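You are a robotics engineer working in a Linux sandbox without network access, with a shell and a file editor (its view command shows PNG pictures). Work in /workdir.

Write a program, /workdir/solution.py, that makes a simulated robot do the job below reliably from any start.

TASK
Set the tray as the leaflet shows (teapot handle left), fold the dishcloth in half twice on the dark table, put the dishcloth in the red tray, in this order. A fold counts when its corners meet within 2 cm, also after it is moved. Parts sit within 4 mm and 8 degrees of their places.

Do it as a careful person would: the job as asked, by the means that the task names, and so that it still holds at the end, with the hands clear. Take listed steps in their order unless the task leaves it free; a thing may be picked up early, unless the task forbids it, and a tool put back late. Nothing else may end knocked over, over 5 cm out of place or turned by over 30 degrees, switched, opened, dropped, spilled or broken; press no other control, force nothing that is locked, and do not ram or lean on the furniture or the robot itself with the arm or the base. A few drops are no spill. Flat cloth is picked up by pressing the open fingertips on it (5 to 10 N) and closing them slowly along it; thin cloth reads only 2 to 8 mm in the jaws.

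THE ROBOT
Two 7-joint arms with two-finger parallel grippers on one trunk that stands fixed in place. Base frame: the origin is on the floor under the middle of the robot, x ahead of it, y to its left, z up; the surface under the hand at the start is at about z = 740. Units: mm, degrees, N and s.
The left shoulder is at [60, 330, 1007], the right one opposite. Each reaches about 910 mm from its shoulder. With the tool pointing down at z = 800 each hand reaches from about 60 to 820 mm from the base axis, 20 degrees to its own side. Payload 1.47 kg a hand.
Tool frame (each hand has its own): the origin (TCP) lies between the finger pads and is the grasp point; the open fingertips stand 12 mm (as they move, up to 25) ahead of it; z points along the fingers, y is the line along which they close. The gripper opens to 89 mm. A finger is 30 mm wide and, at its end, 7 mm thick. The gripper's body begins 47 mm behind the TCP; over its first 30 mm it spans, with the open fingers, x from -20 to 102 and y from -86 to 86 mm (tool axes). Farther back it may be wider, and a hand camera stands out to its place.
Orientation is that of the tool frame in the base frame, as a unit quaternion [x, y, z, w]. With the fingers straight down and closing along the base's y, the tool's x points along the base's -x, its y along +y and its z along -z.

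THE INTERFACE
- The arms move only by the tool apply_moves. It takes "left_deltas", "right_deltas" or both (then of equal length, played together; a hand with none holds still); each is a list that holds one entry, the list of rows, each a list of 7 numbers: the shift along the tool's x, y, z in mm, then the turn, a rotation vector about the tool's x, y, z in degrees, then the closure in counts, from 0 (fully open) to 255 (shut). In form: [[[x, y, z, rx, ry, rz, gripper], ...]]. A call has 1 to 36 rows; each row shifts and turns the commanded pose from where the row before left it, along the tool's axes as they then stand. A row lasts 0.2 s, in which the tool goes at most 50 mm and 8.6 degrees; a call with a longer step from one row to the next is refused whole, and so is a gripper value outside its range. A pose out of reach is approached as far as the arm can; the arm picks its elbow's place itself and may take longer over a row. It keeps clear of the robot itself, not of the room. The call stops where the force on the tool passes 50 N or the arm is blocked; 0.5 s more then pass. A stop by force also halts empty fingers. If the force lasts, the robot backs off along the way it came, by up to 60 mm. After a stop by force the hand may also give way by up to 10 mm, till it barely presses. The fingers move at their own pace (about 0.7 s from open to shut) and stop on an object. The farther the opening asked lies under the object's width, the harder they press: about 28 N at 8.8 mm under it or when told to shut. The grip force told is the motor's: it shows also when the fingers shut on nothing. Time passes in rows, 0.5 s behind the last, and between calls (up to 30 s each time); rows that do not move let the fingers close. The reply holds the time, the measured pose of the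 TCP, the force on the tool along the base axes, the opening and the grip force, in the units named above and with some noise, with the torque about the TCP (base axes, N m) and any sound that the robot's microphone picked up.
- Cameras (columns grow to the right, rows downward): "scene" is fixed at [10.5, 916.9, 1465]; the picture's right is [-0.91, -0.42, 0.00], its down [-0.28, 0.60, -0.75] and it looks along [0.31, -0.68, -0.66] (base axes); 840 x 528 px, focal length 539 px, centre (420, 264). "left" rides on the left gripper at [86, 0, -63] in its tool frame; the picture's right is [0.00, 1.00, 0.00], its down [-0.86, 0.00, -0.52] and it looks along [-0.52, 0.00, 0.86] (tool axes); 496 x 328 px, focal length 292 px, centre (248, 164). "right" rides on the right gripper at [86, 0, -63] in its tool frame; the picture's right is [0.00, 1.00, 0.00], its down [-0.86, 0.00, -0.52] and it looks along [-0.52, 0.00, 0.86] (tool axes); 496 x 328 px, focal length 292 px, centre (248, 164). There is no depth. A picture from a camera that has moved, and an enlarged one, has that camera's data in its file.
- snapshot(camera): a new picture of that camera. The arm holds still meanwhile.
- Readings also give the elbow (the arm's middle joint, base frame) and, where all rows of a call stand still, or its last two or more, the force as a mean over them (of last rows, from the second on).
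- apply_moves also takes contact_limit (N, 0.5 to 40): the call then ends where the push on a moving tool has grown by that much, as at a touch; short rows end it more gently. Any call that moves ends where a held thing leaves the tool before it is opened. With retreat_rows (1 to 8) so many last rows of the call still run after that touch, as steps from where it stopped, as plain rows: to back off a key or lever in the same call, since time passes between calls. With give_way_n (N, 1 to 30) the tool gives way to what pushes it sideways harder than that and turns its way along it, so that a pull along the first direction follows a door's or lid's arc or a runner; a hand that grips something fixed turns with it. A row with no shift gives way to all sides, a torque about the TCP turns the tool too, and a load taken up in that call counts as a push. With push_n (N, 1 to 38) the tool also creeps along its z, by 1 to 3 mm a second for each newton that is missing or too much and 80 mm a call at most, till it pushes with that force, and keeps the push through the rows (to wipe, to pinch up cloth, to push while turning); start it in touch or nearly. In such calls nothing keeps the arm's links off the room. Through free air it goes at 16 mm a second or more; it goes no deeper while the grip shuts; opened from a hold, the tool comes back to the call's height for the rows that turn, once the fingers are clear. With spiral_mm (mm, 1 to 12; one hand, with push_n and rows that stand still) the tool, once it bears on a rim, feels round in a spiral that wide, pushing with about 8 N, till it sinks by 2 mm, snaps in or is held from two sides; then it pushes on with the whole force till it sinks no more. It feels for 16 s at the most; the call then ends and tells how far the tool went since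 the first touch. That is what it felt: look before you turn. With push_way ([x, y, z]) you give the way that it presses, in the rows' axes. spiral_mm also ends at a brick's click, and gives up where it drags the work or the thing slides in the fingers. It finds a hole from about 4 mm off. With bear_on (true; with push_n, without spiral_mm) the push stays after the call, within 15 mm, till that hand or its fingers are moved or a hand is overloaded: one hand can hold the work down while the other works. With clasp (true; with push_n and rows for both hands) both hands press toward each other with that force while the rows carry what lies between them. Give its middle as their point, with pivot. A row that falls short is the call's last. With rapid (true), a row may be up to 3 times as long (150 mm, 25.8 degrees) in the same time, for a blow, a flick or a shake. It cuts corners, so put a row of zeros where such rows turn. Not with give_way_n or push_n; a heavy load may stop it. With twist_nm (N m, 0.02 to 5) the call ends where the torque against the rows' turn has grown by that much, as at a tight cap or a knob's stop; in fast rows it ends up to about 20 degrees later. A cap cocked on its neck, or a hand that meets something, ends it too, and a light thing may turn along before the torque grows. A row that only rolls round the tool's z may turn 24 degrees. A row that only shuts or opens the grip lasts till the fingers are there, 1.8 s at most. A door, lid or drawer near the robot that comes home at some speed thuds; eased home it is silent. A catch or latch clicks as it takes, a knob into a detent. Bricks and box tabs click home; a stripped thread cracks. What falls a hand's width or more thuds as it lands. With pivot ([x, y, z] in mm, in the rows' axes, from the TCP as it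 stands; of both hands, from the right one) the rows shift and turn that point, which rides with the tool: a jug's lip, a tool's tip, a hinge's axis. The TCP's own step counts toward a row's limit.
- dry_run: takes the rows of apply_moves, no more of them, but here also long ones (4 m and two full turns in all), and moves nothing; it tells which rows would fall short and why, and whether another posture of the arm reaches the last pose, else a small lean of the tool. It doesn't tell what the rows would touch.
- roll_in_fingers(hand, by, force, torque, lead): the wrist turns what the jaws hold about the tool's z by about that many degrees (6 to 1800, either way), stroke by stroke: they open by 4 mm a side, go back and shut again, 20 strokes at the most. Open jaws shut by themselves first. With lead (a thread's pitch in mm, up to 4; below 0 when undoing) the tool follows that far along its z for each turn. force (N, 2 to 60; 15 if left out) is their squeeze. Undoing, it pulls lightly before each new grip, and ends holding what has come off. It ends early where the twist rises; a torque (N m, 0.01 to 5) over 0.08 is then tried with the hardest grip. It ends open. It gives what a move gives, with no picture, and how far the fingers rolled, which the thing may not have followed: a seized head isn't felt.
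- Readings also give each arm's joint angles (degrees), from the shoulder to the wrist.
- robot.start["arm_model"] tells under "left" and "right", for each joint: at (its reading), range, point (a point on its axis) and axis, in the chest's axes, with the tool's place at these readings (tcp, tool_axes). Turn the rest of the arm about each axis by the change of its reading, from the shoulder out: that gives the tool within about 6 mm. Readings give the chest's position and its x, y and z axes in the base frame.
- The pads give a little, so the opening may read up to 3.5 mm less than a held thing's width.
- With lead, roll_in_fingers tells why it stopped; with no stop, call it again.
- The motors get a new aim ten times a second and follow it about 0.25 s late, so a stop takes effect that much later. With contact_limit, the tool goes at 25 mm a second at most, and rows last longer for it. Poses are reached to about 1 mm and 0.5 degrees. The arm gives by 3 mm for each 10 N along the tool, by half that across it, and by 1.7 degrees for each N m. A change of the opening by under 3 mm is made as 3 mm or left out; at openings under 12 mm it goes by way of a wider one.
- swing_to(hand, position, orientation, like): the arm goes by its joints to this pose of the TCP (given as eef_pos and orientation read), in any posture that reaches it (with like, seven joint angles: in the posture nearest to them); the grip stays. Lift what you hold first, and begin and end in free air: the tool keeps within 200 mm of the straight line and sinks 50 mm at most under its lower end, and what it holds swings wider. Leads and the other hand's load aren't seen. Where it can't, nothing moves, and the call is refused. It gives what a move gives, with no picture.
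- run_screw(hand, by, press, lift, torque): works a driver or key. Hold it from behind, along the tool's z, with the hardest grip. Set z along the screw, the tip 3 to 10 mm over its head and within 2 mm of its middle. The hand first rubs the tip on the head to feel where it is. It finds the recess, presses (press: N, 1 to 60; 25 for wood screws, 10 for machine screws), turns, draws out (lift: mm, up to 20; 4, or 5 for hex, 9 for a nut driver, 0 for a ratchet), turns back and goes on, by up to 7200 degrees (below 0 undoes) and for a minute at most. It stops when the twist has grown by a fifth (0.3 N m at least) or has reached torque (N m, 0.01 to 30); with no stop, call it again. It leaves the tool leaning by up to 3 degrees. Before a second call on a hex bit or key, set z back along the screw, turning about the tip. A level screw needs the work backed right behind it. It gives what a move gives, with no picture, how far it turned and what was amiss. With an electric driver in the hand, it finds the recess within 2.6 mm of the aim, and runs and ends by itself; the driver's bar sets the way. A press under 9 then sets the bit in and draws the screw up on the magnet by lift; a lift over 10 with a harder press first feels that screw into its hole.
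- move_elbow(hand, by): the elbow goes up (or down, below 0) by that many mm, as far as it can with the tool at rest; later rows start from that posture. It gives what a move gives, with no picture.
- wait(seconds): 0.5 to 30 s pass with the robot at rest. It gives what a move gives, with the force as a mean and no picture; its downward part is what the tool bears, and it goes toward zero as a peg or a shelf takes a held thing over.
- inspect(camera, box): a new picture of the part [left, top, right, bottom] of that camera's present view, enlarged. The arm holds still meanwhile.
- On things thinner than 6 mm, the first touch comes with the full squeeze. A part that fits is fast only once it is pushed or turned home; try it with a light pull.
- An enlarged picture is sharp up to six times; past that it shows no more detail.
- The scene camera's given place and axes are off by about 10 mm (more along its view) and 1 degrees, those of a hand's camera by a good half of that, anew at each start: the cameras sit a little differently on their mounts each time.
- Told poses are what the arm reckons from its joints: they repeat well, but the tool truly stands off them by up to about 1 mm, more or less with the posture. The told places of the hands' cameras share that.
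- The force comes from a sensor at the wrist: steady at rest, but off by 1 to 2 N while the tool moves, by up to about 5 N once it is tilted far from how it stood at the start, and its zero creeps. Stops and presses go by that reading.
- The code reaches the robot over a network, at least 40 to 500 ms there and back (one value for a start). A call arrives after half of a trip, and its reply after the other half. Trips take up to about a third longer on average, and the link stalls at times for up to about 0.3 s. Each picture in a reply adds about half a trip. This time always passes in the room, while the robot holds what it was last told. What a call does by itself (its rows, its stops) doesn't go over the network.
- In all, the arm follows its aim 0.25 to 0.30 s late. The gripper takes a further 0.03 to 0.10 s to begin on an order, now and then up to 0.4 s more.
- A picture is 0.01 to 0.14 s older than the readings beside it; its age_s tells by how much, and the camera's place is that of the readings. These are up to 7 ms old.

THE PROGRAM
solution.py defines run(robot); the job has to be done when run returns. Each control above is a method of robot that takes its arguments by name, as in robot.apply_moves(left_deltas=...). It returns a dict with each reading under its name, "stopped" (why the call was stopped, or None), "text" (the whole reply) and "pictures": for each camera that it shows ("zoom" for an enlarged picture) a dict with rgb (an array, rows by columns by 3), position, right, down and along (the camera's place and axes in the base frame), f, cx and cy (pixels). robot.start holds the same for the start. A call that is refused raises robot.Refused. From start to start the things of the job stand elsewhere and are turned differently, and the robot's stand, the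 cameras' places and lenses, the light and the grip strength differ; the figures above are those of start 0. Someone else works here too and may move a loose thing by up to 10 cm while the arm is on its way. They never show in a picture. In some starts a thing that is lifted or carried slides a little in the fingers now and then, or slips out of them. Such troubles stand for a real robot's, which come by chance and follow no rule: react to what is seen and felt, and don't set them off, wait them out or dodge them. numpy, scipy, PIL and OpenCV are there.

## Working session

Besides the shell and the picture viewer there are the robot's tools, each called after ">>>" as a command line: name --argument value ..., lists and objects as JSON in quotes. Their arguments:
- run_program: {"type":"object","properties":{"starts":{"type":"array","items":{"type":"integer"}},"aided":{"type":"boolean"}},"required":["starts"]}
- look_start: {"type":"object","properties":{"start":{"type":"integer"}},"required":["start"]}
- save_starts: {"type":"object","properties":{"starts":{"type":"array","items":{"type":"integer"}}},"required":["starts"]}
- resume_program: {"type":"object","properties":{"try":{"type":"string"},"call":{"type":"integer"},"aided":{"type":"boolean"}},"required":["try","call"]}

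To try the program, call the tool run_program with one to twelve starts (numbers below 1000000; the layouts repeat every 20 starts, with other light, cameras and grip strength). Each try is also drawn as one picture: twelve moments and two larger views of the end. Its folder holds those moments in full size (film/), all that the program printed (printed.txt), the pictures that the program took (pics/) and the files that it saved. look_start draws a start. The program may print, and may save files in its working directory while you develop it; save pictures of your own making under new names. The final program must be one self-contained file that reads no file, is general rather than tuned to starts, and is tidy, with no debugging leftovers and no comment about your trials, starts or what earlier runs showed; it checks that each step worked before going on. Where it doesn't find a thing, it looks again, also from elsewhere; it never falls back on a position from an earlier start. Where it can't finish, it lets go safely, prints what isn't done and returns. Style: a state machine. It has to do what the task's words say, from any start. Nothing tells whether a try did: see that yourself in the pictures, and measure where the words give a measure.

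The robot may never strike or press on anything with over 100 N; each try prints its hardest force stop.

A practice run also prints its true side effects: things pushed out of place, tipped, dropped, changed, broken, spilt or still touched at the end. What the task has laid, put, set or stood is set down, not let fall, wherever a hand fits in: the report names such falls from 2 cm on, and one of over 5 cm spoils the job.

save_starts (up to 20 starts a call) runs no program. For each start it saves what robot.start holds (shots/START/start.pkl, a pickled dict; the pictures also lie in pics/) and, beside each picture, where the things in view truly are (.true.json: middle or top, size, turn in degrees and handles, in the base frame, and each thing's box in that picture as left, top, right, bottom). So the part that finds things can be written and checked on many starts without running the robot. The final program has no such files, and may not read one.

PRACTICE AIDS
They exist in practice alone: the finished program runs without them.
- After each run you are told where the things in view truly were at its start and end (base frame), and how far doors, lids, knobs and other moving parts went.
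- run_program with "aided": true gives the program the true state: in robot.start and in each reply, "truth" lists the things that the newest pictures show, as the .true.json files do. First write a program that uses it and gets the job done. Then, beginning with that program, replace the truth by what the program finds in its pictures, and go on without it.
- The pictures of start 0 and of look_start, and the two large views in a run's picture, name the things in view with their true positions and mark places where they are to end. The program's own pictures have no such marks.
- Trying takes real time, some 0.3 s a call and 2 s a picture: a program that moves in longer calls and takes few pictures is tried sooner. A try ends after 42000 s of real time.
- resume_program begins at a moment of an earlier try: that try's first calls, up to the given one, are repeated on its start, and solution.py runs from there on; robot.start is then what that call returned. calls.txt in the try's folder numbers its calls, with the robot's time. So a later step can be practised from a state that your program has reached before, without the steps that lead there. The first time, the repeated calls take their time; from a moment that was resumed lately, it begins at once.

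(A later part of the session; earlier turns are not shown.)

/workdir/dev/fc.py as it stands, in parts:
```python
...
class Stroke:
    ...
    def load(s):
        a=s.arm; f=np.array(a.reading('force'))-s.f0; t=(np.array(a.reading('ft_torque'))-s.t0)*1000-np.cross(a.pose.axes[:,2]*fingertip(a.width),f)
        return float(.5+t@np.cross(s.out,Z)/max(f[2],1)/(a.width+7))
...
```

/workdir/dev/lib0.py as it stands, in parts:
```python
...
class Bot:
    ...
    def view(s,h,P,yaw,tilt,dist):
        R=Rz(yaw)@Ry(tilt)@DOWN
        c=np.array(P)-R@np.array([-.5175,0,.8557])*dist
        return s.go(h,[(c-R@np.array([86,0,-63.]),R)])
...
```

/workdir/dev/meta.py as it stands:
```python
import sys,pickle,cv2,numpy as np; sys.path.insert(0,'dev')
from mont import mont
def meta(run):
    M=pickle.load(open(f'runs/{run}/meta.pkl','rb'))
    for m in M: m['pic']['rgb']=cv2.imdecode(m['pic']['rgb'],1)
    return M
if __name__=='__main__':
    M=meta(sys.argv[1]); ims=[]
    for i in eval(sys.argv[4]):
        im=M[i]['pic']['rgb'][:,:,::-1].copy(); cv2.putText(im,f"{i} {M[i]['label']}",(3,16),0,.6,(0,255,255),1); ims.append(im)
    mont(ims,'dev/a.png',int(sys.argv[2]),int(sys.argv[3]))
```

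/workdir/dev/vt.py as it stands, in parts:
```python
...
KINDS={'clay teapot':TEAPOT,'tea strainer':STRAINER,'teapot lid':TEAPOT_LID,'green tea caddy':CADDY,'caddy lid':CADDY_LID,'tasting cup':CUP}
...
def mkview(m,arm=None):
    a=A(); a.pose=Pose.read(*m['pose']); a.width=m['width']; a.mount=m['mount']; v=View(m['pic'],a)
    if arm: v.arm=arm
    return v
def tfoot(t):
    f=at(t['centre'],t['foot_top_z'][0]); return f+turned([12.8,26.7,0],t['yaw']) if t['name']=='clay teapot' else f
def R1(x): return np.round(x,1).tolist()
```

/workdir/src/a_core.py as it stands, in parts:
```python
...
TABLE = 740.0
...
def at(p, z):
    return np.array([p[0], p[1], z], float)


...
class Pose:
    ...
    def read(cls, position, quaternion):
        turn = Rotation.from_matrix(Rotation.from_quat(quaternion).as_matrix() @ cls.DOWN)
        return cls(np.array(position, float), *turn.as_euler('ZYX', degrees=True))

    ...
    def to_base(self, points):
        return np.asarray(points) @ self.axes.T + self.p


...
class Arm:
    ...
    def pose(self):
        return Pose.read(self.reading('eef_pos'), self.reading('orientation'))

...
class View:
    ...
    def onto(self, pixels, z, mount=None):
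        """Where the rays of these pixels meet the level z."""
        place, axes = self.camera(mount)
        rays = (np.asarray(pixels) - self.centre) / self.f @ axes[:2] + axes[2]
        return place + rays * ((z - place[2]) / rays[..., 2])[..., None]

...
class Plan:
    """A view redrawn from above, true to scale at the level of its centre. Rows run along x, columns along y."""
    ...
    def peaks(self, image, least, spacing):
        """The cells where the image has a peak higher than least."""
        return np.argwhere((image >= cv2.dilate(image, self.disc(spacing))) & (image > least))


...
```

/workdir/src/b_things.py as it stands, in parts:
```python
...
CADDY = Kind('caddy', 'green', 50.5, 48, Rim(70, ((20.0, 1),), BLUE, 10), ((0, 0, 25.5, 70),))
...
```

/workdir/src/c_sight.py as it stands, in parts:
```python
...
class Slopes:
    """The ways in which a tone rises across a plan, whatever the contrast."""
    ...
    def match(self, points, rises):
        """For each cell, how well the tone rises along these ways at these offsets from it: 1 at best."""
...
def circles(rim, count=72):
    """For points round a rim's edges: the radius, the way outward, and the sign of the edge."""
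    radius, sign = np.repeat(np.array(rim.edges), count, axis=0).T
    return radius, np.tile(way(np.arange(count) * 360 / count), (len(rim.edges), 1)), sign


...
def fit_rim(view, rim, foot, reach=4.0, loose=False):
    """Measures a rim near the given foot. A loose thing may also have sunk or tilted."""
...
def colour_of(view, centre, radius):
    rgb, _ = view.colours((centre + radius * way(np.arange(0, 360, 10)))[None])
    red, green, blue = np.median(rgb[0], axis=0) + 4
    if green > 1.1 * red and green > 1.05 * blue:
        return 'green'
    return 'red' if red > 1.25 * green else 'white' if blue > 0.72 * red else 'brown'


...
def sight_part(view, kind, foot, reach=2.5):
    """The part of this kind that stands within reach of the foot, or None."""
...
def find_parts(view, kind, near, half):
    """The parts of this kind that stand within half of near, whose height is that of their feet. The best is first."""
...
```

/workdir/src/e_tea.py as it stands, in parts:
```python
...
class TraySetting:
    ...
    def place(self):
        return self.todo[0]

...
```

```bash
cd /workdir && cat src/c_sight.py dev/t1.py dev/devtools.py dev/pars.py dev/mkt.sh dev/mk.sh dev/ts.sh dev/f3.py dev/zz.py dev/v4.py
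```

```text
# ---------------------------------------------------------------- finding outlines

def shade(rgb, tone):
    return np.log(rgb + 12) @ tone


class Slopes:
    """The ways in which a tone rises across a plan, whatever the contrast."""

    def __init__(self, plan, tone, faint=0.02):
        self.plan = plan
        slopes = np.array(np.gradient(plan.blur(shade(plan.rgb, tone), 0.8 * plan.scale), plan.scale), np.float32)
        self.ways = slopes / np.sqrt((slopes ** 2).sum(0) + faint ** 2) * plan.seen

    def match(self, points, rises):
        """For each cell, how well the tone rises along these ways at these offsets from it: 1 at best."""
        cells = np.rint(points[:, :2] / self.plan.scale).astype(int)
        half = abs(cells).max()
        total = 0
        for ways, rise in zip(self.ways, rises.T):
            kernel = np.zeros((2 * half + 1,) * 2, np.float32)
            np.add.at(kernel, tuple((cells + half).T), rise / len(points))
            total = total + cv2.filter2D(ways, -1, kernel, borderType=cv2.BORDER_CONSTANT)
        return total

    def best(self, points, rises, turns, reach=None):
        """The score, place and turn with which an outline fits best, within reach of the plan's middle."""
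        fits, margin = [], 0 if reach is None else int(len(self.plan.seen) / 2 - reach / self.plan.scale)
        for turn in turns:
            score = self.match(turned(points, turn), turned(rises, turn))
            score = score[margin:len(score) - margin, margin:len(score) - margin]
            cell = np.add(np.unravel_index(score.argmax(), score.shape), margin)
            fits.append((score.max(), self.plan.place(cell), turn))
        return max(fits, key=lambda fit: fit[0])


def rectangle(half):
    """Points round a rectangle, and the ways into it."""
    sides = [(sign * half[k] * axis + np.arange(3 - half[1 - k], half[1 - k], 3)[:, None] * other, -sign * axis)
             for k, (axis, other) in enumerate(((X, Y), (Y, X))) for sign in (1, -1)]
    return np.vstack([p for p, _ in sides]), np.vstack([np.tile(n, (len(p), 1)) for p, n in sides])


def circles(rim, count=72):
    """For points round a rim's edges: the radius, the way outward, and the sign of the edge."""
    radius, sign = np.repeat(np.array(rim.edges), count, axis=0).T
    return radius, np.tile(way(np.arange(count) * 360 / count), (len(rim.edges), 1)), sign


def trace(view, points, rises, tone, reach):
    """Seeks an edge near each point, along the way in which the tone rises. Returns its pixels and steepness."""
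    pixel = float(np.linalg.norm(points.mean(0) - view.told_place)) / view.f
    steps = np.arange(-reach - 2 * pixel, reach + 2 * pixel, pixel / 5)
    rgb, seen = view.colours(points[:, None] + rises[:, None] * steps[:, None])
    slope = gaussian_filter1d((rgb / (rgb.mean(1, keepdims=True) + 12)) @ tone, 3, axis=1, order=1) * 5
    peaks = (slope >= np.roll(slope, 1, 1)) & (slope >= np.roll(slope, -1, 1)) & (abs(steps) <= reach)
    best = (slope * peaks * (1 - 0.5 * (steps / reach) ** 2)).argmax(1)
    steepness = np.where(seen.all(1), (slope * peaks)[np.arange(len(points)), best], np.nan)
    return view.project(points + rises * steps[best, None]), steepness


class Fit(NamedTuple):
    """A measured rim: the foot below it, its axis, and the shares of it that were in sight and that fitted."""
    foot: np.ndarray
    axis: np.ndarray
    seen: float
    support: float

    @property
    def good(self):
        return self.seen > 0.55 and self.support > 0.48


def fit_rim(view, rim, foot, reach=4.0, loose=False):
    """Measures a rim near the given foot. A loose thing may also have sunk or tilted."""
    radius, outward, sign = circles(rim)
    place, _ = view.camera()
    start = foot + Z * rim.height
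    pixel = float(np.linalg.norm(start - place)) / view.f
    stiffness = np.array([0, 0, 0.05, 0.1, 0.1] if loose else [0, 0, 1e3, 1e3, 1e3])

    def frame(state):
        return start + state[:3], Rotation.from_rotvec([*state[3:], 0], degrees=True)

    def offsets(state, pixels, radii):
        centre, tilt = frame(state)
        rays, axis = view.onto(pixels, TABLE) - place, tilt.apply(Z)
        return np.linalg.norm(place + rays * ((centre - place) @ axis / (rays @ axis))[:, None] - centre, axis=1) - radii

    state = np.zeros(5)
    for band in (reach, reach / 2, 2 * pixel, 2 * pixel):
        centre, tilt = frame(state)
        pixels, steep = trace(view, centre + tilt.apply(outward * radius[:, None]), tilt.apply(outward * sign[:, None]),
                              rim.tone, max(band, 2 * pixel))
        good = np.nan_to_num(steep) > 0.025
        if good.sum() < 15:
            return Fit(foot, Z, np.isfinite(steep).mean(), 0.0)
        state = least_squares(lambda v: np.r_[offsets(v, pixels[good], radius[good]), v * stiffness], state,
                              loss='cauchy', f_scale=max(band / 4, pixel / 2), x_scale='jac').x
    centre, tilt = frame(state)
    fitted = (abs(offsets(state, pixels[good], radius[good])) < max(1.2 * pixel, 0.7)).sum()
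    return Fit(centre - tilt.apply(Z) * rim.height, tilt.apply(Z), np.isfinite(steep).mean(), fitted / np.isfinite(steep).sum())


# ---------------------------------------------------------------- seeing the tea things

def colour_of(view, centre, radius):
    rgb, _ = view.colours((centre + radius * way(np.arange(0, 360, 10)))[None])
    red, green, blue = np.median(rgb[0], axis=0) + 4
    if green > 1.1 * red and green > 1.05 * blue:
        return 'green'
    return 'red' if red > 1.25 * green else 'white' if blue > 0.72 * red else 'brown'


def handle_heading(view, foot):
    """The turn at which the teapot's handle and spout stand out red from their sides, and how clearly (up to 1)."""
    angles = np.arange(360.0)
    score = 0
    for offset, weight, stations in ((0, 1.0, [(r, 37 + 0.3 * (r - 42), 9.5) for r in range(54, 89, 4)]),
                                     (-90, 0.5, [(r, 57 - 1.1 * (68 - r), 7.5) for r in range(54, 66, 3)])):
        for radius, height, half in stations:
            aside = np.array([-half - 3, -half + 3, half - 3, half + 3])
            rgb, seen = view.colours(foot + Z * height + (radius * way(angles + offset))[:, None]
                                     + aside[:, None] * way(angles + offset + 90)[:, None])
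            red = np.where(seen, shade(rgb, RED - GREEN), np.nan)
            steps = np.tanh(np.array([red[:, 1] - red[:, 0], red[:, 2] - red[:, 3]]) / 0.2)
            score = score + weight * np.nansum(steps, axis=0)
    score = gaussian_filter1d(score, 2.5, mode='wrap')
    return float(wrap(angles[score.argmax()])), float(min(score.max() / 9, 1))


class Sighting(NamedTuple):
    part: Part
    score: float


def sight_part(view, kind, foot, reach=2.5):
    """The part of this kind that stands within reach of the foot, or None."""
    fit = fit_rim(view, kind.rim, foot, reach)
    if not fit.good or colour_of(view, fit.foot + Z * kind.rim.height, kind.rim.face) != kind.colour:
        return None
    turn, clear = handle_heading(view, fit.foot) if kind is TEAPOT else (0.0, 1.0)
    return Sighting(Part(kind, fit.foot, turn), fit.support * (fit.seen * clear) ** 0.5) if clear > 0.4 else None


def find_parts(view, kind, near, half):
    """The parts of this kind that stand within half of near, whose height is that of their feet. The best is first."""
    plan = Plan(view, near + Z * kind.rim.height, half + 35, 1.5)
    radius, outward, sign = circles(kind.rim)
    score = Slopes(plan, kind.rim.tone).match(outward * radius[:, None], outward * sign[:, None])
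    cells = sorted(plan.peaks(score, 0.35, 15), key=lambda c: -score[tuple(c)])[:12]
    sightings = [sight_part(view, kind, at(plan.place(cell), near[2])) for cell in cells]
    return distinct([s for s in sightings if s and apart(s.part.foot, near) < half])


def distinct(sightings):
    """The sightings, the best first, without those that overlap a better one."""
    kept = []
    for sighting in sorted(sightings, key=lambda s: -s.score):
        if all(apart(sighting.part.foot, other.part.foot) > 40 for other in kept):
            kept.append(sighting)
    return kept


def ring_rim(index):
    radius = RINGS[index, 2]
    return Rim(0, ((radius - 1.7, 1), (radius + 1.7, -1)), (RED + GREEN) / 2, radius)


def see_rings(view, tray, reach):
    """The centres of the tray's rings that show clearly, by their index."""
    fits = {k: fit_rim(view, ring_rim(k), tray.ring(k), reach) for k in range(len(RINGS))}
    return {k: fit.foot for k, fit in fits.items() if fit.seen > 0.8 and fit.support > 0.75}


def tray_through(rings, tray):
    """The tray that has its rings nearest to these centres."""
    def misfit(v):
        return np.concatenate([(Tray(at(v, TABLE), v[2]).ring(k) - centre)[:2] for k, centre in rings]
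                              + [[0.2 * (v[2] - tray.turn)]])

    x, y, turn = least_squares(misfit, [*tray.centre[:2], tray.turn], loss='soft_l1', f_scale=0.5).x
    return Tray(at([x, y], TABLE), turn)


def fit_tray(view, tray, ends=(0,)):
    """The tray near this one whose rings fit the view best. It seems raised or sunk if the camera sits amiss."""
    edges = [circles(ring_rim(k)) for k in range(len(RINGS))]
    points = np.vstack([at(ring, 0) + out * radius[:, None] for ring, (radius, out, _) in zip(RINGS, edges)])
    rises = np.vstack([out * sign[:, None] for _, out, sign in edges])
    turns = [wrap(tray.turn + end + k) for end in ends for k in range(-3, 4)]
    lifts = [0] if view.arm.calibrated else np.arange(-24, 25, 4)
    plans = [Plan(view, at(tray.centre, RING_TOP + lift), 170) for lift in lifts]
    _, centre, turn = max((Slopes(plan, ring_rim(0).tone).best(points, rises, turns, 30) for plan in plans),
                          key=lambda fit: fit[0])
    return Tray(centre - Z * (RING_TOP - TABLE), turn)


def find_tray(view, near):
    """The bamboo tray as this view shows it, or None."""
    slopes = Slopes(Plan(view, at(near, TABLE + 16), 420, 3.0), GREEN - BLUE)
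    score, centre, turn = slopes.best(*rectangle(TRAY_HALF), range(-90, 90, 3))
    if score < 0.4:
        return None
    tray = fit_tray(view, Tray(centre, turn), (0, 180))
    return Tray(at(tray.centre, TABLE), tray.turn)


def find_leaflet(view, tray):
    """Cylinders that enclose the leaflet on its stand, found by its foot beyond the tray; or None."""
    foot = np.arange(-208, 209, 3)[:, None] * Y
    slopes = Slopes(Plan(view, at(tray.centre + 200 * X, TABLE + 2), 400, 3.0), BLUE, faint=0.04)
    slopes.ways[:, :slopes.plan.cell(tray.centre + 50 * X)[0]] = 0
    score, centre, turn = slopes.best(foot, np.tile(X, (len(foot), 1)), np.arange(-30, 31, 1.5))
    if score < 0.85:
        return None
    grid = np.array([(x, y, 0) for x in np.linspace(6, 196, 11) for y in np.linspace(-212, 212, 21)])
    return np.c_[(turned(grid, turn) + centre)[:, :2], np.full(len(grid), 14), TABLE + np.minimum(grid[:, 0] + 16, 196) * 1.4]
KINDS={'clay teapot':TEAPOT,'tea strainer':STRAINER,'teapot lid':TEAPOT_LID,'green tea caddy':CADDY,'caddy lid':CADDY_LID,'tasting cup':CUP}
def tfoot(t):
    f=at(t['centre'],t['foot_top_z'][0]); return f+turned([12.8,26.7,0],t['yaw']) if t['name']=='clay teapot' else f
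def terr(rig,part):
    T=[t for t in rig.truth or [] if KINDS.get(t['name']) is part.kind]
    if not T: return None
    t=min(T,key=lambda t:apart(tfoot(t),part.foot)); return np.round(part.foot-tfoot(t),1).tolist()+([round(wrap(part.turn-t['yaw']+90))] if part.kind is TEAPOT else [])+[t.get('tilt')]
def tea_job(rig,table):
    tea=TraySetting(rig,table,None); L=rig.left
    state=tea.find_tray; fails=0
    while state:
        n=state.__name__; t0=rig.reply['time_s']
        try: state=state()
        except Trouble as e:
            fails+=1; L.look('trouble'); log('TROUBLE',n,e,t0,'pic',len(META),tea.part and terr(rig,tea.part),L.width,L.pose.p)
            if fails>3 or n=='survey': break
            state=e.remedy or tea.recover; continue
        if n=='grip': f0=tea.held.foot
        if n=='carry':
            e=terr(rig,tea.held.now())
            if e and (np.linalg.norm(e[:3])>2.5 or e[-1]>2) or (f0!=tea.held.foot).any(): log('slide',tea.part.kind.name,len(META),tea.held.foot-f0,'err',e)
        if n=='check':
            e=terr(rig,replace(tea.part,foot=at(table.tray.ring(LEAFLET[8-len(tea.todo)].ring),tea.part.foot[2]),turn=90))
            if e and (np.linalg.norm(e[:3])>2.5 or e[-1]>1): log('off',tea.part.kind.name,e)
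    log('TEA END',len(tea.todo),rig.reply['time_s'],PUTS); return not tea.todo
def run(robot):
    import traceback
    rig=Rig(robot); rig.truth=[]; table=Table()
    try:
        rig.right.go_to_rest(); rig.left.go_to_rest()
        if tea_job(rig,table):
            rig.left.move(rig.left.pose.raised_to(1000)); log(' pics',len(META))
            cloth_job(rig,table.tray,table.hulls(),PARS[start_no(robot)])
    except Exception: log(traceback.format_exc())
    finally: dump()
_mv2=Rig.move; PUTS=[]
def move2(self,paths,*a,**k):
    p0=self.left.pose.p; s=_mv2(self,paths,*a,**k)
    if k.get('contact_limit')==5: PUTS.append(round(self.left.pose.p[2]-paths[self.left][0].p[2]-6))
    return s
Rig.move=move2


import pickle
META=[]
def log(*a):
    with open('log.txt','a') as f: print(*[np.round(x,1).tolist() if isinstance(x,(np.ndarray,float,np.floating)) else x for x in a],file=f)
TRUTH={}
_look=Arm.look
def look(self,label=''):
    r=self.rig.robot.snapshot(camera=self.name); p=dict(r['pictures'][self.name]); v=View(p,self)
    p['rgb']=cv2.imencode('.png',np.asarray(p['rgb'],np.uint8))[1]
    import inspect as I
    META.append(dict(label=label or I.stack()[1].function,pic=p,truth=r.get('truth'),pose=(self.reading('eef_pos'),self.reading('orientation')),width=self.width,arm=self.name,mount=self.mount.copy(),t=r.get('time_s')))
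    self.rig.truth=r.get('truth')
    return v
Arm.look=look
def dump(): pickle.dump(META,open('meta.pkl','wb'))
_move=Rig.move
def move(self,paths,*a,**k):
    s=_move(self,paths,*a,**k)
    if s and 'spiral_mm' not in k and ('contact_limit' not in k or 'short' in s): log('STOP',self.reply['time_s'],s[:120],[(m.name,m.pose.p.round().tolist(),np.round(m.reading('joint angles')).tolist()) for m in paths],[l[:150] for l in self.reply['text'].split('\n') if 'reach' in l])
    for l in self.reply['text'].split('\n'):
        if 'sound' in l.lower() or 'thud' in l or 'click' in l: log('SOUND',self.reply['time_s'],l[:100])
    return s
Rig.move=move
PARS={0: (22, 48, 11, 3, -5, 56), 1: (27, 48, 11, 3, -5, 44), 2: (22, 52, 11, 3, -5, 44), 3: (27, 52, 11, 3, -5, 56), 4: (22, 48, 11, 3, -8, 44), 5: (27, 48, 11, 3, -8, 44), 6: (22, 52, 11, 3, -8, 56), 7: (27, 52, 11, 3, -8, 44), 8: (22, 48, 11, 3, -5, 44), 9: (27, 48, 11, 3, -5, 56), 10: (22, 52, 11, 3, -5, 44), 11: (27, 52, 11, 3, -5, 44), 12: (22, 48, 11, 3, -8, 56), 13: (27, 48, 11, 3, -8, 44), 14: (22, 52, 11, 3, -8, 44), 15: (27, 52, 11, 3, -8, 56), 16: (22, 48, 11, 3, -5, 44), 17: (27, 48, 11, 3, -5, 44), 18: (22, 52, 11, 3, -5, 56), 19: (27, 52, 11, 3, -5, 44)}
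cd /workdir; cat src/a_core.py src/b_things.py src/c_sight.py src/d_cloth.py src/e_tea.py dev/devtools.py dev/keys.py dev/fc.py dev/$1.py dev/pars.py dev/t1.py > solution.py; python3 -c "import solution"
cd /workdir; cat src/a_core.py src/b_things.py src/d_cloth.py dev/devtools.py dev/keys.py dev/fc.py dev/${1:-f5}.py dev/pars.py dev/f3.py > solution.py; python3 -c "import solution"
r=$1; shift; for s in $@; do echo "--- $s"; cut -c1-400 /workdir/runs/${r}_start$s/log.txt | tr -d ',' | sed 's/-0\.0 /0 /g; s/\.0\b//g' | awk '/^ /{printf "%s",$0;next}{printf "\n%s",$0}END{print ""}' | tr -s ' '; done
def run(robot):
    try:
        rig=Rig(robot); rig.truth=[]; rig.right.go_to_rest()
        rig.left.look(); robot.start['truth']+=rig.truth
        tray=Tray(at([t for t in robot.start['truth'] if t['name']=='bamboo tea tray'][0]['centre'],0))
        cloth_job(rig,tray,np.vstack([tray.hull(),[[tray.centre[0]-150,tray.centre[1]-60,130,815]]]),PARS[start_no(robot)],-35)
    finally: dump()
import sys,cv2,numpy as np
ims=[cv2.imread(f'runs/{sys.argv[1]}_start{s}/z.png') for s in sys.argv[2].split(',')]; ims=[i for i in ims if i is not None]; w=max(i.shape[1] for i in ims)
im=np.vstack([np.pad(i,((0,0),(0,w-i.shape[1]),(0,0))) for i in ims]); sc=float(sys.argv[3]) if len(sys.argv)>3 else 1
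cv2.imwrite('dev/a.png',cv2.resize(im,None,fx=sc,fy=sc,interpolation=cv2.INTER_AREA))
exec(open('dev/vt.py').read())
M=meta(sys.argv[1]); V=[mkview(m) for m in M]; T=[t for m in M for t in m['truth']]; kind=eval(sys.argv[2])
for i in eval(sys.argv[3]):
    out=[]
    for t in M[i]['truth']:
        if KINDS.get(t['name']) is kind:
            f=fit_rim(V[i],kind.rim,tfoot(t),2.5); s=find_parts(V[i],kind,tfoot(t),40)
            out.append((R1(tfoot(t)[:2]),R1((f.foot-tfoot(t))[:2]),R1(f.seen),R1(f.support),colour_of(V[i],f.foot+Z*kind.rim.height,kind.rim.face),len(s)))
    print(i,str(out).replace("np.float64","").replace(' ',''))
```

```bash
cd /workdir && for s in 114 115 116 118 119 120 121 122 123; do echo "-- $s"; grep -A30 '^press' runs/047_start$s/log.txt | grep -v sheet | tr -d ',' | sed 's/np.float64//g' | cut -c1-120 | tr '\n' '|'; echo; done; python3 - <<'E'
import pickle
M=pickle.load(open('runs/047_start114/meta.pkl','rb'))
print([t for t in M[-1]['truth'] if t['name'] in('dishcloth','red tray')])
E
cat dev/keys.py | cut -c1-300; df -h /workdir | tail -1; nproc
```

```text
-- 114
press [[7 15 -2] [9 7 4] [11 -5 -2]] max 20 20 h 22|pinned [[7 16 -1] [9 6 3] [11 -5 -1]] max 21 21 h 22| bal [(-3.0 0.35)] z [1.2] w [6.1]|pinched [[7 16 -1] [9 7 3] [11 -5 -1]] max 21 21 h 36| w 2.4 2.4|down [[15 8 -2] [13 -3 4] [11 -4 -2]] max 17 17 h 43|TRAY [[14 9 -2] [13 -2 4] [11 -4 -2]] max 16 16 h 28|
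-- 115

-- 116
press [[-12 -25 5] [-18 -31 7] [6 -40 0]] max 40 40 h 26|pinned [[-13 -25 0] [-19 -31 3] [6 -39 0]] max 39 39 h 26| bal [(-3.0 0.53) (-2.5 0.38)] z [0.9] w [2.3]|pinched [[-13 -26 0] [-19 -32 3] [6 -39 0]] max 39 39 h 46| w 2.3 2.3|down [[-8 -39 1] [-15 -46 4] [-2 -14 0]] max 48 48 h 56|TRAY [[-9 -36 1] [-17 -43 3] [-2 -14 0]] max 46 46 h 30|
-- 118
press [[4 -58 16] [41 -62 9] [13 -2 0]] max 74 74 h 24|pinned [[12 -54 10] [45 -59 9] [13 -1 -1]] max 74 74 h 37| bal [(-3.0 0.33)] z [2.2] w [11.2]|pinched [[14 -54 10] [48 -58 13] [13 -2 -1]] max 76 75 h 40| w 11.2 11.2|down [[13 7 2] [37 -25 15] [13 -4 -1]] max 47 44 h 43|TRAY [[13 7 2] [29 -26 20] [13 -4 -1]] max 43 38 h 35|
-- 119
press [[20 6 13] [23 -8 20] [12 -4 -1]] max 31 24 h 24|pinned [[20 8 0] [26 -9 -1] [11 -4 -3]] max 27 27 h 25| bal [(-3.0 0.62) (-2.4 0.41)] z [0.8] w [3.6]|pinched [[20 9 0] [26 -8 -1] [12 -3 -3]] max 27 27 h 39| w 3.2 3.2|down [[17 -1 11] [10 -24 2] [11 -4 -2]] max 26 26 h 55|TRAY [[16 -2 11] [9 -24 2] [11 -5 -2]] max 25 25 h 25|
-- 120
press [[-48 -55 -1] [-27 -47 17] [-42 -34 -1]] max 73 73 h 31|pinned [[-50 -57 1] [-27 -59 9] [-44 -36 0]] max 75 75 h 30| bal [(-3.0 0.23)] z [1.2] w [6.8]|pinched [[-49 -57 3] [-27 -58 8] [-44 -36 0]] max 75 75 h 45| w 4.2 4.2|down [[-46 -56 2] [-30 -47 19] [-40 -20 0]] max 72 72 h 43|TRAY [[-48 -55 2] [-36 -44 19] [-40 -20 0]] max 73 73 h 36|
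-- 121
press [[-11 -29 0] [-4 -15 12] [44 -70 0]] max 82 82 h 38|pinned [[-12 -29 0] [-4 -12 0] [43 -68 0]] max 80 80 h 38| bal [(-3.0 0.32)] z [1.6] w [13.7]|pinched [[-11 -29 0] [-4 -12 0] [45 -66 0]] max 79 79 h 39| w 13.1 13.1|down [[-26 -28 2] [-23 -25 12] [-28 -15 0]] max 38 38 h 46|TRAY [[-25 -28 2] [-23 -25 12] [-28 -15 0]] max 37 37 h 28|
-- 122
press [[7 -5 3] [1 -20 14] [3 -16 0]] max 24 20 h 28|pinned [[7 -5 1] [1 -18 4] [2 -15 -3]] max 18 18 h 26| bal [(-3.0 0.34)] z [1.4] w [11.9]|pinched [[7 -4 1] [0 -19 2] [2 -15 -3]] max 19 19 h 32| w 11.6 11.6|down [[12 -5 1] [1 -24 8] [3 -7 -2]] max 25 24 h 51|TRAY [[12 -5 1] [2 -25 8] [3 -6 -2]] max 26 25 h 33|
-- 123
press [[-3 -18 3] [-1 -24 13] [-8 -20 0]] max 27 24 h 34|pinned [[-4 -18 3] [-2 -21 5] [-9 -19 0]] max 21 21 h 37| bal [(-3.0 0.58) (-2.4 0.27)] z [0.8] w [8.4]|pinched [[-4 -19 2] [-2 -22 4] [-9 -21 0]] max 22 22 h 37| w 4.1 4.1|down [[-9 -42 -1] [-10 -48 8] [-3 -16 -1]] max 49 49 h 55|TRAY [[-9 -41 -1] [-12 -47 3] [-3 -16 -1]] max 48 48 h 38|
[{'name': 'dishcloth', 'centre': [403.0, -402.0, 750.0], 'corners': [[315.0, -466.0, 760.0], [479.0, -474.0, 760.0], [497.0, -346.0, 756.0], [317.0, -335.0, 748.0]], 'top_z': 768.0, 'own_corners': [[317.0, -335.0, 748.0], [331.0, -326.0, 746.0], [330.0, -337.0, 752.0], [328.0, -339.0, 746.0]], 'lies_open': 0.27}, {'name': 'red tray', 'centre': [400.0, -400.0, 755.0], 'size': [200.0, 240.0, 30.0], 'yaw': -90.0, 'tilt': 0, 'foot_top_z': [740.0, 770.0]}]
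KEYS={0: [403, 363, 1054], 1: [420, 261, 1034], 2: [444, 130, 1059], 3: [400, 232, 1036], 4: [366, 284, 1084], 5: [424, 184, 1013], 6: [394, 242, 1077], 7: [427, 322, 1044], 8: [466, 387, 1014], 9: [392, 245, 1054], 10: [442, 433, 1057], 11: [386, 254, 1084], 12: [477, 405, 1020], 13: [445, 128, 100
def start_no(robot):
    p=np.array(robot.start['left_eef_pos']); return min(KEYS,key=lambda k:np.linalg.norm(p-KEYS[k]))
/dev/vda        252G  2.9G   79G   4% /
2grep: runs/047_start115/log.txt: No such file or directory
```

```bash
cd /workdir && cat dev/vt.py | cut -c1-260; sh dev/ts.sh 047 117 | cut -c1-300; python3 dev/v4.py 047_start117 CADDY "range(5,15)"; for s in 114 121 118; do grep -B20 'TEA END' runs/047_start$s/log.txt | cut -c1-330; done
```

```text
import sys,time; sys.path.insert(0,'dev')
for f in ('a_core','b_things','c_sight'): exec(open(f'src/{f}.py').read())
from meta import meta
KINDS={'clay teapot':TEAPOT,'tea strainer':STRAINER,'teapot lid':TEAPOT_LID,'green tea caddy':CADDY,'caddy lid':CADDY_LID,'tasting cup':CUP}
class A: pass
def mkview(m,arm=None):
    a=A(); a.pose=Pose.read(*m['pose']); a.width=m['width']; a.mount=m['mount']; v=View(m['pic'],a)
    if arm: v.arm=arm
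    return v
def tfoot(t):
    f=at(t['centre'],t['foot_top_z'][0]); return f+turned([12.8,26.7,0],t['yaw']) if t['name']=='clay teapot' else f
def R1(x): return np.round(x,1).tolist()
--- 117

TROUBLE survey the caddy was not found 35 pic 16 None 88.8 [367.7 603.1 1070.6]
TEA END 9 96.7 []
5 [([299.0,145.0],[1.8,-2.7],1.0,1.0,'green',1)]
6 [([299.0,145.0],[0.2,1.1],1.0,1.0,'green',1)]
7 [([299.0,145.0],[0.0,0.0],0.0,0.0,'white',0)]
8 [([299.0,145.0],[0.0,0.0],0.0,0.0,'white',0)]
9 [([299.0,145.0],[2.4,-1.0],1.0,1.0,'green',0)]
10 [([299.0,145.0],[0.0,0.0],0.0,0.0,'red',0)]
11 [([299.0,145.0],[0.0,0.0],0.0,0.0,'red',0)]
12 [([299.0,145.0],[0.4,0.1],1.0,1.0,'green',1)]
13 [([299.0,145.0],[0.4,-0.7],1.0,0.5,'green',1)]
14 [([299.0,145.0],[0.0,0.0],0.0,0.0,'white',0)]
slide cup 50 [0.0, 0.0, 0.0] err [-0.7, -0.2, 8.6, 1]
TROUBLE set_down the cup did not go into its place 295.9 pic 51 [131.7, -86.4, 0.0, 0] 47.6 [429.3, 262.9, 815.8]
slide cup 66 [0.0, 0.0, 0.0] err [-0.6, 0.0, -10.4, 0]
TEA END 0 493.0 [0, 4, 0, 0, 8, 5, 5, 0, 0, 8, 9, 9, 8, 11, 9, 9, 8, 8, 8, 10, 12, 8, 9, 12, 13, -6, 0]
off teapot [0.2, -1.0, 3.0, 4, 2]
TROUBLE grip the teapot lid is not where it was 137.9 pic 25 [2.9, -69.3, 0.0, 0] 34.0 [327.8, 76.8, 812.4]
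slide cup 61 [0.0, 0.0, 0.0] err [0.2, 0.5, 11.8, 0]
TROUBLE set_down the cup did not go into its place 316.6 pic 62 [-3.8, -90.9, 0.0, 0] 47.7 [532.6, 180.8, 816.4]
slide cup 83 [0.0, 0.0, 0.0] err [0.9, -1.2, -5.6, 4]
TEA END 0 536.6 [2, 4, 0, 0, 0, 0, 11, 11, 11, 11, 10, 10, 10, 9, 10, 10, 10, 9, 10, 11, 13, 8, 0, -6, 0]
STOP 248.0 the move fell short [('left', [624.0, 35.0, 900.0], [20.0, 37.0, 11.0, 77.0, -7.0, 67.0, 1.0])] []
off caddy lid [-2.2, -1.2, -0.0, 0]
TROUBLE grip the cup is not where it was 256.6 pic 39 [49.9, -24.7, -0.0, 0] 63.2 [500.3, 327.2, 828.6]
TEA END 0 438.4 [0, 2, 0, 5, 5, 5, 5, 0, 9, 0, 0, 0, 4, 5, 4, 4, 0]
```

```bash
cd /workdir && cat > dev/v8.py <<'E'
exec(open('dev/vt.py').read())
M=meta(sys.argv[1]); V=[mkview(m) for m in M]; T={t['name']+str(t['centre']):t for m in M for t in m['truth'] if t['name'] in KINDS}
print([(t['name'],R1(tfoot(t)[:2])) for t in T.values()],R1(M[-1]['mount']),[t['centre'] for t in M[0]['truth'] if 'bamboo' in t['name']])
for i in eval(sys.argv[2]):
    c=V[i].onto(V[i].centre,TABLE)
    print(i,[(k.name,np.round(s.part.foot[:2]).astype(int).tolist(),round(float(s.score),2)) for k in eval(sys.argv[3]) for s in find_parts(V[i],k,at(c,TABLE),380)])
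E
python3 dev/v8.py 047_start117 "[5,6,9,12,13]" "[CADDY,CADDY_LID,STRAINER,TEAPOT_LID]"
```

```text
[('clay teapot', [306.3, 346.8]), ('tea strainer', [251.0, 240.0]), ('teapot lid', [259.0, 61.0]), ('green tea caddy', [299.0, 145.0]), ('caddy lid', [342.0, 68.0]), ('tasting cup', [366.0, 506.0]), ('tasting cup', [478.0, 514.0]), ('tasting cup', [459.0, 422.0]), ('tasting cup', [706.0, 375.0])] [8.3, 3.4, -0.9, 0.2, -0.4, 0.2] [[485.0, 225.0, 748.0]]
5 [('caddy lid', [342, 66], 0.97), ('caddy lid', [294, 145], 0.97), ('strainer', [255, 237], 1.0), ('teapot lid', [261, 60], 1.0), ('teapot lid', [321, 336], 0.54)]
6 [('caddy', [299, 146], 1.0), ('caddy', [317, 185], 0.82), ('caddy', [351, 122], 0.56), ('caddy lid', [284, 112], 1.0), ('caddy lid', [341, 70], 0.87), ('strainer', [253, 241], 0.99), ('teapot lid', [259, 63], 0.92), ('teapot lid', [319, 357], 0.54), ('teapot lid', [363, 125], 0.51)]
9 [('caddy lid', [343, 68], 1.0), ('caddy lid', [287, 138], 1.0), ('strainer', [255, 238], 1.0), ('teapot lid', [261, 61], 1.0)]
12 [('caddy lid', [300, 119], 1.0), ('caddy lid', [340, 69], 0.92), ('strainer', [253, 239], 1.0), ('teapot lid', [259, 61], 0.89), ('teapot lid', [291, 340], 0.49)]
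13 [('caddy', [342, 139], 0.81), ('caddy lid', [345, 68], 1.0), ('caddy lid', [273, 147], 1.0), ('strainer', [257, 238], 0.92), ('teapot lid', [263, 61], 1.0)]
```

```bash
cd /workdir && cat > dev/v9.py <<'E'
exec(open('dev/vt.py').read())
M=meta(sys.argv[1])
for i in eval(sys.argv[2]):
    v=mkview(M[i]); T=[t for t in M[i]['truth'] if t['name']=='tasting cup']
    if not T: continue
    t=min(T,key=lambda t:np.linalg.norm(tfoot(t)-v.pose.p))
    print(i,M[i]['label'],M[i]['t'],R1(v.pose.p),round(v.pose.pitch),M[i]['width'],R1(tfoot(t)),R1((tfoot(t)-v.pose.p)@v.pose.axes),t['tilt'])
E
python3 dev/v9.py 047_start114 "[47,48,49,50,51,63,64,65,66,67]"; python3 dev/v9.py 047_start121 "[59,60,61,62,81,82,83,84]"
```

```text
47 grip None [625.6, 447.2, 827.8] 0 64.9 [624.0, 448.0, 740.0] [-1.8, -0.6, 87.8] 0
48 __init__ None [624.8, 446.9, 795.6] 0 48.3 [625.0, 447.0, 740.0] [0.2, 0.0, 55.6] 0
49 carry None [433.3, 257.3, 838.2] 0 48.3 [434.0, 257.0, 774.0] [-0.3, 0.8, 64.2] 1
50 trouble None [429.3, 262.9, 815.8] 0 47.6 [428.0, 265.0, 749.0] [2.5, 0.2, 66.8] 9
51 look_at None [462.2, 231.1, 1189.2] 23 88.7 [432.0, 193.0, 748.0] [-199.2, 37.0, 394.9] 0
63 grip None [632.2, 448.5, 828.4] 0 64.9 [632.0, 449.0, 740.0] [-0.7, -0.1, 88.4] 0
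64 __init__ None [632.6, 448.4, 795.7] 0 47.6 [632.0, 449.0, 740.0] [-0.5, -0.5, 55.7] 0
65 carry None [431.5, 258.3, 836.3] 0 47.3 [432.0, 258.0, 791.0] [-0.6, 0.4, 45.3] 0
66 check None [432.4, 257.9, 880.2] 0 56.4 [433.0, 257.0, 748.0] [-1.0, 0.1, 132.2] 0
67 approach None [490.5, 533.8, 883.4] 0 64.9 [493.0, 534.0, 740.0] [2.6, 0.9, 143.4] 0
59 __init__ None [377.2, 451.1, 795.6] 0 48.5 [376.0, 451.0, 740.0] [-1.0, -0.4, 55.6] 0
60 carry None [532.1, 190.6, 836.4] 0 48.5 [532.0, 191.0, 769.0] [-0.3, 0.1, 67.4] 0
61 trouble None [532.6, 180.8, 816.4] 0 47.7 [533.0, 181.0, 753.0] [-0.6, 0.0, 63.4] 1
62 look_at None [462.9, 230.1, 1187.8] 23 88.7 [534.0, 128.0, 748.0] [-105.3, 101.2, 433.1] 0
81 __init__ None [765.8, 403.3, 793.5] -20 47.7 [771.0, 397.0, 740.0] [10.9, 0.1, 53.0] 0
82 carry None [528.0, 261.3, 833.9] -20 47.1 [532.0, 257.0, 786.0] [11.0, 0.1, 47.0] 4
83 check None [527.8, 261.6, 878.4] -20 56.4 [533.0, 256.0, 748.0] [37.0, 0.6, 125.3] 0
84 approach None [378.9, 542.5, 882.1] 0 65.2 [380.0, 542.0, 740.0] [0.9, 0.4, 142.1] 0
```

```bash
cd /workdir && python3 - <<'E'
import re
p='src/c_sight.py'; s=open(p).read()
s=s.replace("""    cells = sorted(plan.peaks(score, 0.35, 15), key=lambda c: -score[tuple(c)])[:12]
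    sightings = [sight_part(view, kind, at(plan.place(cell), near[2])) for cell in cells]
""","""    cells = sorted(plan.peaks(score, 0.35, 15), key=lambda c: -score[tuple(c)])
    centres = [c for c in map(plan.place, cells) if colour_of(view, c, kind.rim.face) == kind.colour]
    sightings = [sight_part(view, kind, at(centre, near[2])) for centre in centres[:12]]
""")
open(p,'w').write(s)
E
python3 dev/v8.py 047_start117 "[5,6,9,12,13]" "[CADDY]" | tail -5
cat > dev/v10.py <<'E'
exec(open('dev/vt.py').read())
import glob
def measure(view,kind,foot,slides):
    pose=view.pose
    fits=[fit_rim(view,kind.rim,pose.to_base(foot+s),5,loose=True) for s in slides]
    fit=max(fits,key=lambda f:f.support*(f.seen>0.4))
    return (fit.foot-pose.p)@pose.axes,fit.axis@pose.axes,fit.seen,fit.support
SL=[np.array([x,0,z]) for x in (0,-6,6,-12,12) for z in (0,-6,6,-12,12) if np.hypot(x,z)<14]
for d in sorted(glob.glob('runs/04[5-7]_start*')):
    M=meta(d[5:]); out=[]
    for i,m in enumerate(M):
        if m['label']=='carry':
            v0,v1=mkview(M[i-1]),mkview(m)
            T=[min([t for t in mm['truth'] if t['name'] in KINDS],key=lambda t:np.linalg.norm(tfoot(t)+Z*KINDS[t['name']].grip+Z*24-v.pose.p)) for mm,v in ((M[i-1],v0),(m,v1))]
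            k=KINDS[T[0]['name']]; f=[(tfoot(t)-v.pose.p)@v.pose.axes for t,v in zip(T,(v0,v1))]
            a=measure(v0,k,f[0],SL[:1]); t0=time.time(); b=measure(v1,k,f[0],SL); dt=time.time()-t0
            e=b[0]-a[0]-(f[1]-f[0])
            if np.linalg.norm(e)>2.2 or np.linalg.norm(f[1]-f[0])>2.5 or min(a[3],b[3])<.84: print(d[5:],i,k.name,'true',R1(f[1]-f[0]),T[1]['tilt'],'est',R1(b[0]-a[0]),R1(57*(b[1]-a[1])[:2]),np.round([a[3],b[2],b[3]],2))
print(dt)
E
python3 dev/v10.py
```

```text
5 []
6 [('caddy', [299, 146], 1.0), ('caddy', [317, 185], 0.82), ('caddy', [351, 122], 0.56)]
9 []
12 [('caddy', [317, 141], 0.49)]
13 [('caddy', [304, 144], 1.0)]
045_start100 21 teapot lid true [-0.3, -0.4, 0.4] 0 est [0.7, 0.6, -2.6] [1.5, -1.8] [0.86 0.51 0.73]
045_start102 23 teapot lid true [-0.2, -0.3, 0.2] 1 est [0.6, 0.4, -0.7] [-1.1, -1.2] [0.89 0.51 0.84]
045_start102 48 cup true [-0.7, -0.3, 0.2] 0 est [-2.4, 0.6, 4.2] [-0.3, -0.4] [0.75 0.62 0.99]
045_start104 12 teapot true [-2.2, -0.6, 1.7] 1 est [0.9, 0.6, -0.0] [-0.8, -0.2] [1.   0.97 0.99]
045_start104 22 teapot lid true [-0.0, -0.4, -0.4] 0 est [1.7, -0.6, -6.1] [4.8, 1.5] [0.87 0.53 0.74]
045_start105 27 teapot lid true [-0.8, -0.7, 0.9] 1 est [0.0, 0.1, -3.6] [4.9, -0.6] [0.87 0.53 0.76]
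045_start105 37 caddy lid true [-0.4, -1.2, 0.8] 0 est [0.5, 0.5, -0.8] [-0.7, -0.5] [1.   0.58 0.98]
045_start105 52 cup true [-0.7, 1.0, -0.4] 1 est [-1.1, -0.5, 2.7] [-1.3, 0.2] [0.89 0.53 1.  ]
046_start106 24 teapot lid true [-0.1, 0.7, 0.2] 0 est [0.9, 0.3, 0.4] [-2.4, -0.6] [0.95 0.51 0.57]
046_start106 34 caddy lid true [0.4, -0.5, 0.4] 0 est [2.3, -0.4, -1.8] [-1.7, 0.4] [1.   0.57 0.98]
046_start106 49 cup true [0.3, 0.0, -0.5] 0 est [-2.3, 0.1, 3.2] [-0.1, -0.0] [0.78 0.61 0.99]
046_start107 12 teapot true [-0.3, 2.3, 0.2] 0 est [-0.6, -0.8, -0.3] [0.2, 0.2] [0.94 1.   1.  ]
046_start107 22 teapot lid true [-1.2, -0.3, 0.2] 0 est [-0.4, 0.0, 0.3] [-0.1, -0.2] [0.92 0.53 0.68]
046_start107 32 caddy lid true [0.5, -0.2, 0.3] 0 est [2.1, 0.0, -1.3] [-0.7, -0.4] [1.   0.58 0.93]
046_start107 42 cup true [1.6, 0.0, -0.1] 0 est [-0.9, 0.2, -0.2] [0.5, -0.2] [1.   0.61 1.  ]
046_start107 47 cup true [0.3, -1.9, 0.1] 1 est [-1.0, 0.4, 0.7] [0.4, -0.1] [0.99 0.6  0.98]
046_start108 13 teapot true [-0.5, 0.1, -0.2] 0 est [4.5, 0.1, 5.9] [-5.9, 0.1] [1. 1. 1.]
046_start108 23 teapot lid true [-0.9, -0.6, -0.4] 0 est [-0.7, 0.4, -2.7] [4.1, -0.5] [0.87 0.51 0.73]
046_start109 22 teapot lid true [0.5, -0.6, -0.3] 0 est [1.5, 0.3, -1.9] [-1.6, -0.4] [0.92 0.49 0.8 ]
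046_start110 33 strainer true [-0.8, -0.1, 0.5] 0 est [5.7, -0.7, -4.1] [2.7, 2.9] [0.86 0.76 0.67]
046_start110 38 teapot lid true [-0.4, 0.1, 0.8] 0 est [2.0, 0.6, -6.0] [3.7, -0.9] [0.87 0.53 0.68]
046_start111 22 teapot lid true [-0.2, -0.1, 0.8] 0 est [2.1, 1.1, -5.5] [2.9, -1.3] [0.9  0.53 0.74]
046_start112 24 teapot lid true [-0.1, -0.6, 0.6] 0 est [3.3, 1.6, -6.8] [1.8, -4.3] [0.85 0.54 0.77]
046_start115 22 teapot lid true [-0.1, -0.5, 0.4] 0 est [4.1, 2.6, -11.2] [6.6, -6.3] [0.9  0.54 0.64]
047_start113 14 teapot true [0.9, 1.5, 4.8] 2 est [2.3, 0.3, 0.8] [-2.5, -0.4] [0.97 0.93 0.99]
047_start113 24 teapot lid true [0.4, -0.4, -0.3] 0 est [0.8, 0.2, -4.8] [3.7, -0.5] [0.85 0.53 0.63]
047_start114 24 teapot lid true [-0.6, 0.1, 0.1] 0 est [0.5, 1.0, -3.4] [3.2, -2.4] [0.87 0.54 0.72]
047_start114 49 cup true [-0.5, 0.7, 8.6] 1 est [-0.8, 0.9, 8.4] [0.3, -0.9] [1.   0.62 0.99]
047_start114 65 cup true [-0.1, 0.9, -10.4] 0 est [-0.8, 0.1, -10.6] [0.4, 0.3] [1.   0.48 1.  ]
047_start116 13 teapot true [-0.4, 1.5, 1.1] 0 est [0.7, -0.2, 0.2] [-0.3, 0.0] [0.97 0.92 0.98]
047_start116 23 teapot lid true [0.1, -0.8, -0.2] 0 est [1.6, 0.7, -5.2] [3.7, -1.2] [0.88 0.54 0.72]
047_start116 33 caddy lid true [0.5, 0.6, -0.7] 0 est [-2.7, 0.9, 1.9] [3.5, -0.6] [0.9  0.6  0.98]
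047_start118 23 teapot lid true [-0.1, 0.1, 0.0] 0 est [1.0, 1.1, -5.3] [5.6, -1.5] [0.85 0.54 0.77]
047_start118 50 cup true [0.4, -0.6, 0.8] 0 est [-1.3, 2.2, 2.1] [-0.4, -1.9] [0.94 0.41 1.  ]
047_start118 60 cup true [-0.0, -0.3, 0.7] 0 est [-0.4, 2.9, 1.6] [-1.0, -2.9] [0.98 0.4  1.  ]
047_start118 65 cup true [0.2, -0.5, -0.5] 0 est [-0.9, -2.3, 1.6] [-0.4, 1.7] [0.98 0.41 1.  ]
047_start119 13 teapot true [-0.2, -0.0, 0.2] 0 est [4.8, -0.1, 4.7] [-6.0, 0.0] [0.97 1.   0.99]
047_start119 23 teapot lid true [-0.1, -0.4, 1.6] 1 est [0.6, 0.4, -0.7] [-0.2, -2.7] [0.92 0.53 0.68]
047_start119 48 cup true [-0.3, -0.9, -0.2] 0 est [-1.5, -0.1, 3.0] [-1.1, 0.0] [0.73 0.62 1.  ]
047_start119 53 cup true [-0.1, 0.6, -0.0] 1 est [1.0, 2.7, 1.3] [-1.3, -2.5] [0.7  0.6  0.97]
047_start120 22 teapot lid true [-0.0, 0.0, 0.3] 0 est [0.1, 0.1, -3.5] [4.8, -1.2] [0.85 0.51 0.73]
047_start120 32 caddy lid true [-0.0, 0.0, 0.6] 0 est [-3.5, -0.3, 3.0] [3.7, 0.7] [1.   0.61 0.98]
047_start121 40 teapot lid true [0.1, 0.3, 0.2] 0 est [0.3, 0.6, -2.2] [0.9, -0.9] [0.82 0.53 0.5 ]
047_start121 60 cup true [0.7, 0.5, 11.8] 0 est [0.3, -0.4, 11.8] [0.1, 0.7] [0.81 0.67 1.  ]
047_start121 77 cup true [-0.5, 0.1, -0.1] 1 est [-0.3, -0.5, 0.2] [0.2, 0.3] [0.83 0.58 0.99]
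047_start121 82 cup true [0.1, -0.0, -6.0] 4 est [0.9, -0.1, -7.8] [2.5, 0.2] [0.48 0.56 0.56]
047_start122 13 teapot true [0.3, -0.5, 0.8] 0 est [5.1, -0.5, 5.8] [-6.1, 0.4] [0.99 1.   1.  ]
047_start122 23 teapot lid true [-0.9, 0.1, 0.4] 0 est [1.1, 0.8, -2.1] [-1.6, -2.0] [0.87 0.53 0.71]
047_start123 34 teapot lid true [0.3, 0.5, 0.2] 0 est [-0.4, 0.3, -3.7] [5.8, -1.4] [0.88 0.51 0.62]
047_start123 44 caddy lid true [-0.8, -0.3, 0.1] 0 est [-2.8, -0.1, 2.0] [3.3, -0.2] [0.98 0.6  0.98]
047_start123 49 cup true [2.1, 0.1, -0.3] 0 est [-1.3, 0.1, 0.9] [0.5, -0.2] [0.82 0.58 1.  ]
047_start123 59 cup true [-0.2, -0.5, -0.1] 0 est [0.4, -0.2, 2.9] [-2.0, 0.1] [0.95 0.51 1.  ]
0.39853429794311523
```

```bash
cd /workdir && cat > dev/v11.py <<'E'
exec(open('dev/vt.py').read())
M=meta('047_start117'); ims=[]
for i in (5,6,9,12,13):
    v=mkview(M[i]); kind=CADDY; near=np.array([299,145,740.])
    plan=Plan(v,near+Z*70,75,1.5); radius,outward,sign=circles(kind.rim)
    score=Slopes(plan,kind.rim.tone).match(outward*radius[:,None],outward*sign[:,None])
    cells=sorted(plan.peaks(score,.35,15),key=lambda c:-score[tuple(c)])
    print(i,[(R1(plan.place(c)[:2]),round(float(score[tuple(c)]),2),colour_of(v,plan.place(c),10),round(fit_rim(v,kind.rim,at(plan.place(c),740),2.5).support,2)) for c in cells[:3]], R1(v.onto(v.centre,TABLE)))
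    ims.append(Plan(v,near+Z*70,75,.75).rgb[...,::-1])
cv2.imwrite('dev/a.png',np.hstack(ims))
E
python3 dev/v11.py
```

```text
5 [([323.0, 107.5], 0.39, 'white', np.float64(0.49)), ([300.5, 142.0], 0.38, 'green', np.float64(1.0))] [287.3, 130.4, 740.0]
6 [([317.0, 185.5], 0.75, 'green', np.float64(0.81)), ([299.0, 146.5], 0.51, 'green', np.float64(1.0)), ([350.0, 124.0], 0.41, 'green', np.float64(0.56))] [284.0, 366.7, 740.0]
9 [([342.5, 148.0], 0.42, 'brown', np.float64(0.5))] [382.6, 126.3, 740.0]
12 [([297.5, 185.5], 0.52, 'green', np.float64(0.51)), ([278.0, 109.0], 0.38, 'red', np.float64(0.42)), ([332.0, 119.5], 0.37, 'green', np.float64(0.44))] [293.1, 232.7, 740.0]
13 [([344.0, 139.0], 0.73, 'green', np.float64(0.81)), ([303.5, 143.5], 0.43, 'green', np.float64(1.0)), ([314.0, 199.0], 0.43, 'brown', np.float64(0.57))] [479.7, 116.3, 740.0][ WARN:0@0.496] global loadsave.cpp:1063 imwrite_ Unsupported depth image for selected encoder is fallbacked to CV_8U.
```

View /workdir/dev/a.png

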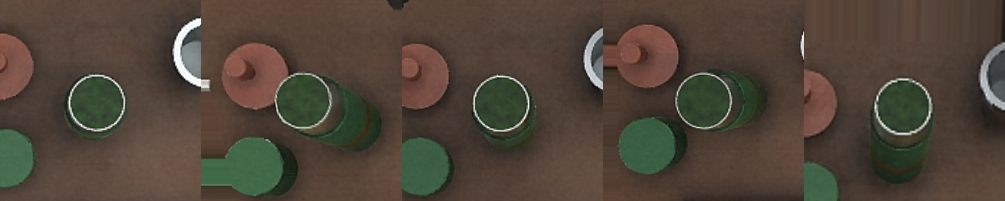

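```bash
cd /workdir && cat > dev/v11.py <<'E'
exec(open('dev/vt.py').read())
import glob,collections
S=collections.defaultdict(list)
for d in sorted(glob.glob('runs/04[5-7]_start*')):
  M=meta(d[5:])
  for m in M[5:9]:
    if m['label']!='look_at': continue
    v=mkview(m)
    for t in m['truth']:
      kind=KINDS.get(t['name'])
      if kind and fit_rim(v,kind.rim,tfoot(t),2.5).seen>.95:
        plan=Plan(v,tfoot(t)+Z*kind.rim.height,60,1.5); radius,outward,sign=circles(kind.rim); sl=Slopes(plan,kind.rim.tone)
        S[kind.name].append([sl.match(outward*(radius-sign*k)[:,None],outward*sign[:,None])[36:45,36:45].max() for k in (0,.6,1.2,1.8)])
for k,v in S.items(): print(k,len(v),np.round(np.min(v,0),2),np.round(np.median(v,0),2))
E
python3 dev/v11.py
```

```text
teapot 43 [0.99 0.99 0.98 0.97] [0.99 0.99 0.99 0.99]
teapot lid 33 [0.93 0.89 0.81 0.72] [0.98 0.99 0.97 0.94]
caddy 45 [0.26 0.94 0.97 0.97] [0.57 0.99 0.99 0.99]
cup 200 [0.86 0.94 0.93 0.91] [0.98 0.99 0.99 0.98]
strainer 38 [0.99 0.99 0.97 0.84] [0.99 0.99 0.99 0.97]
caddy lid 25 [0.94 0.94 0.87 0.83] [0.98 0.98 0.97 0.96]
```

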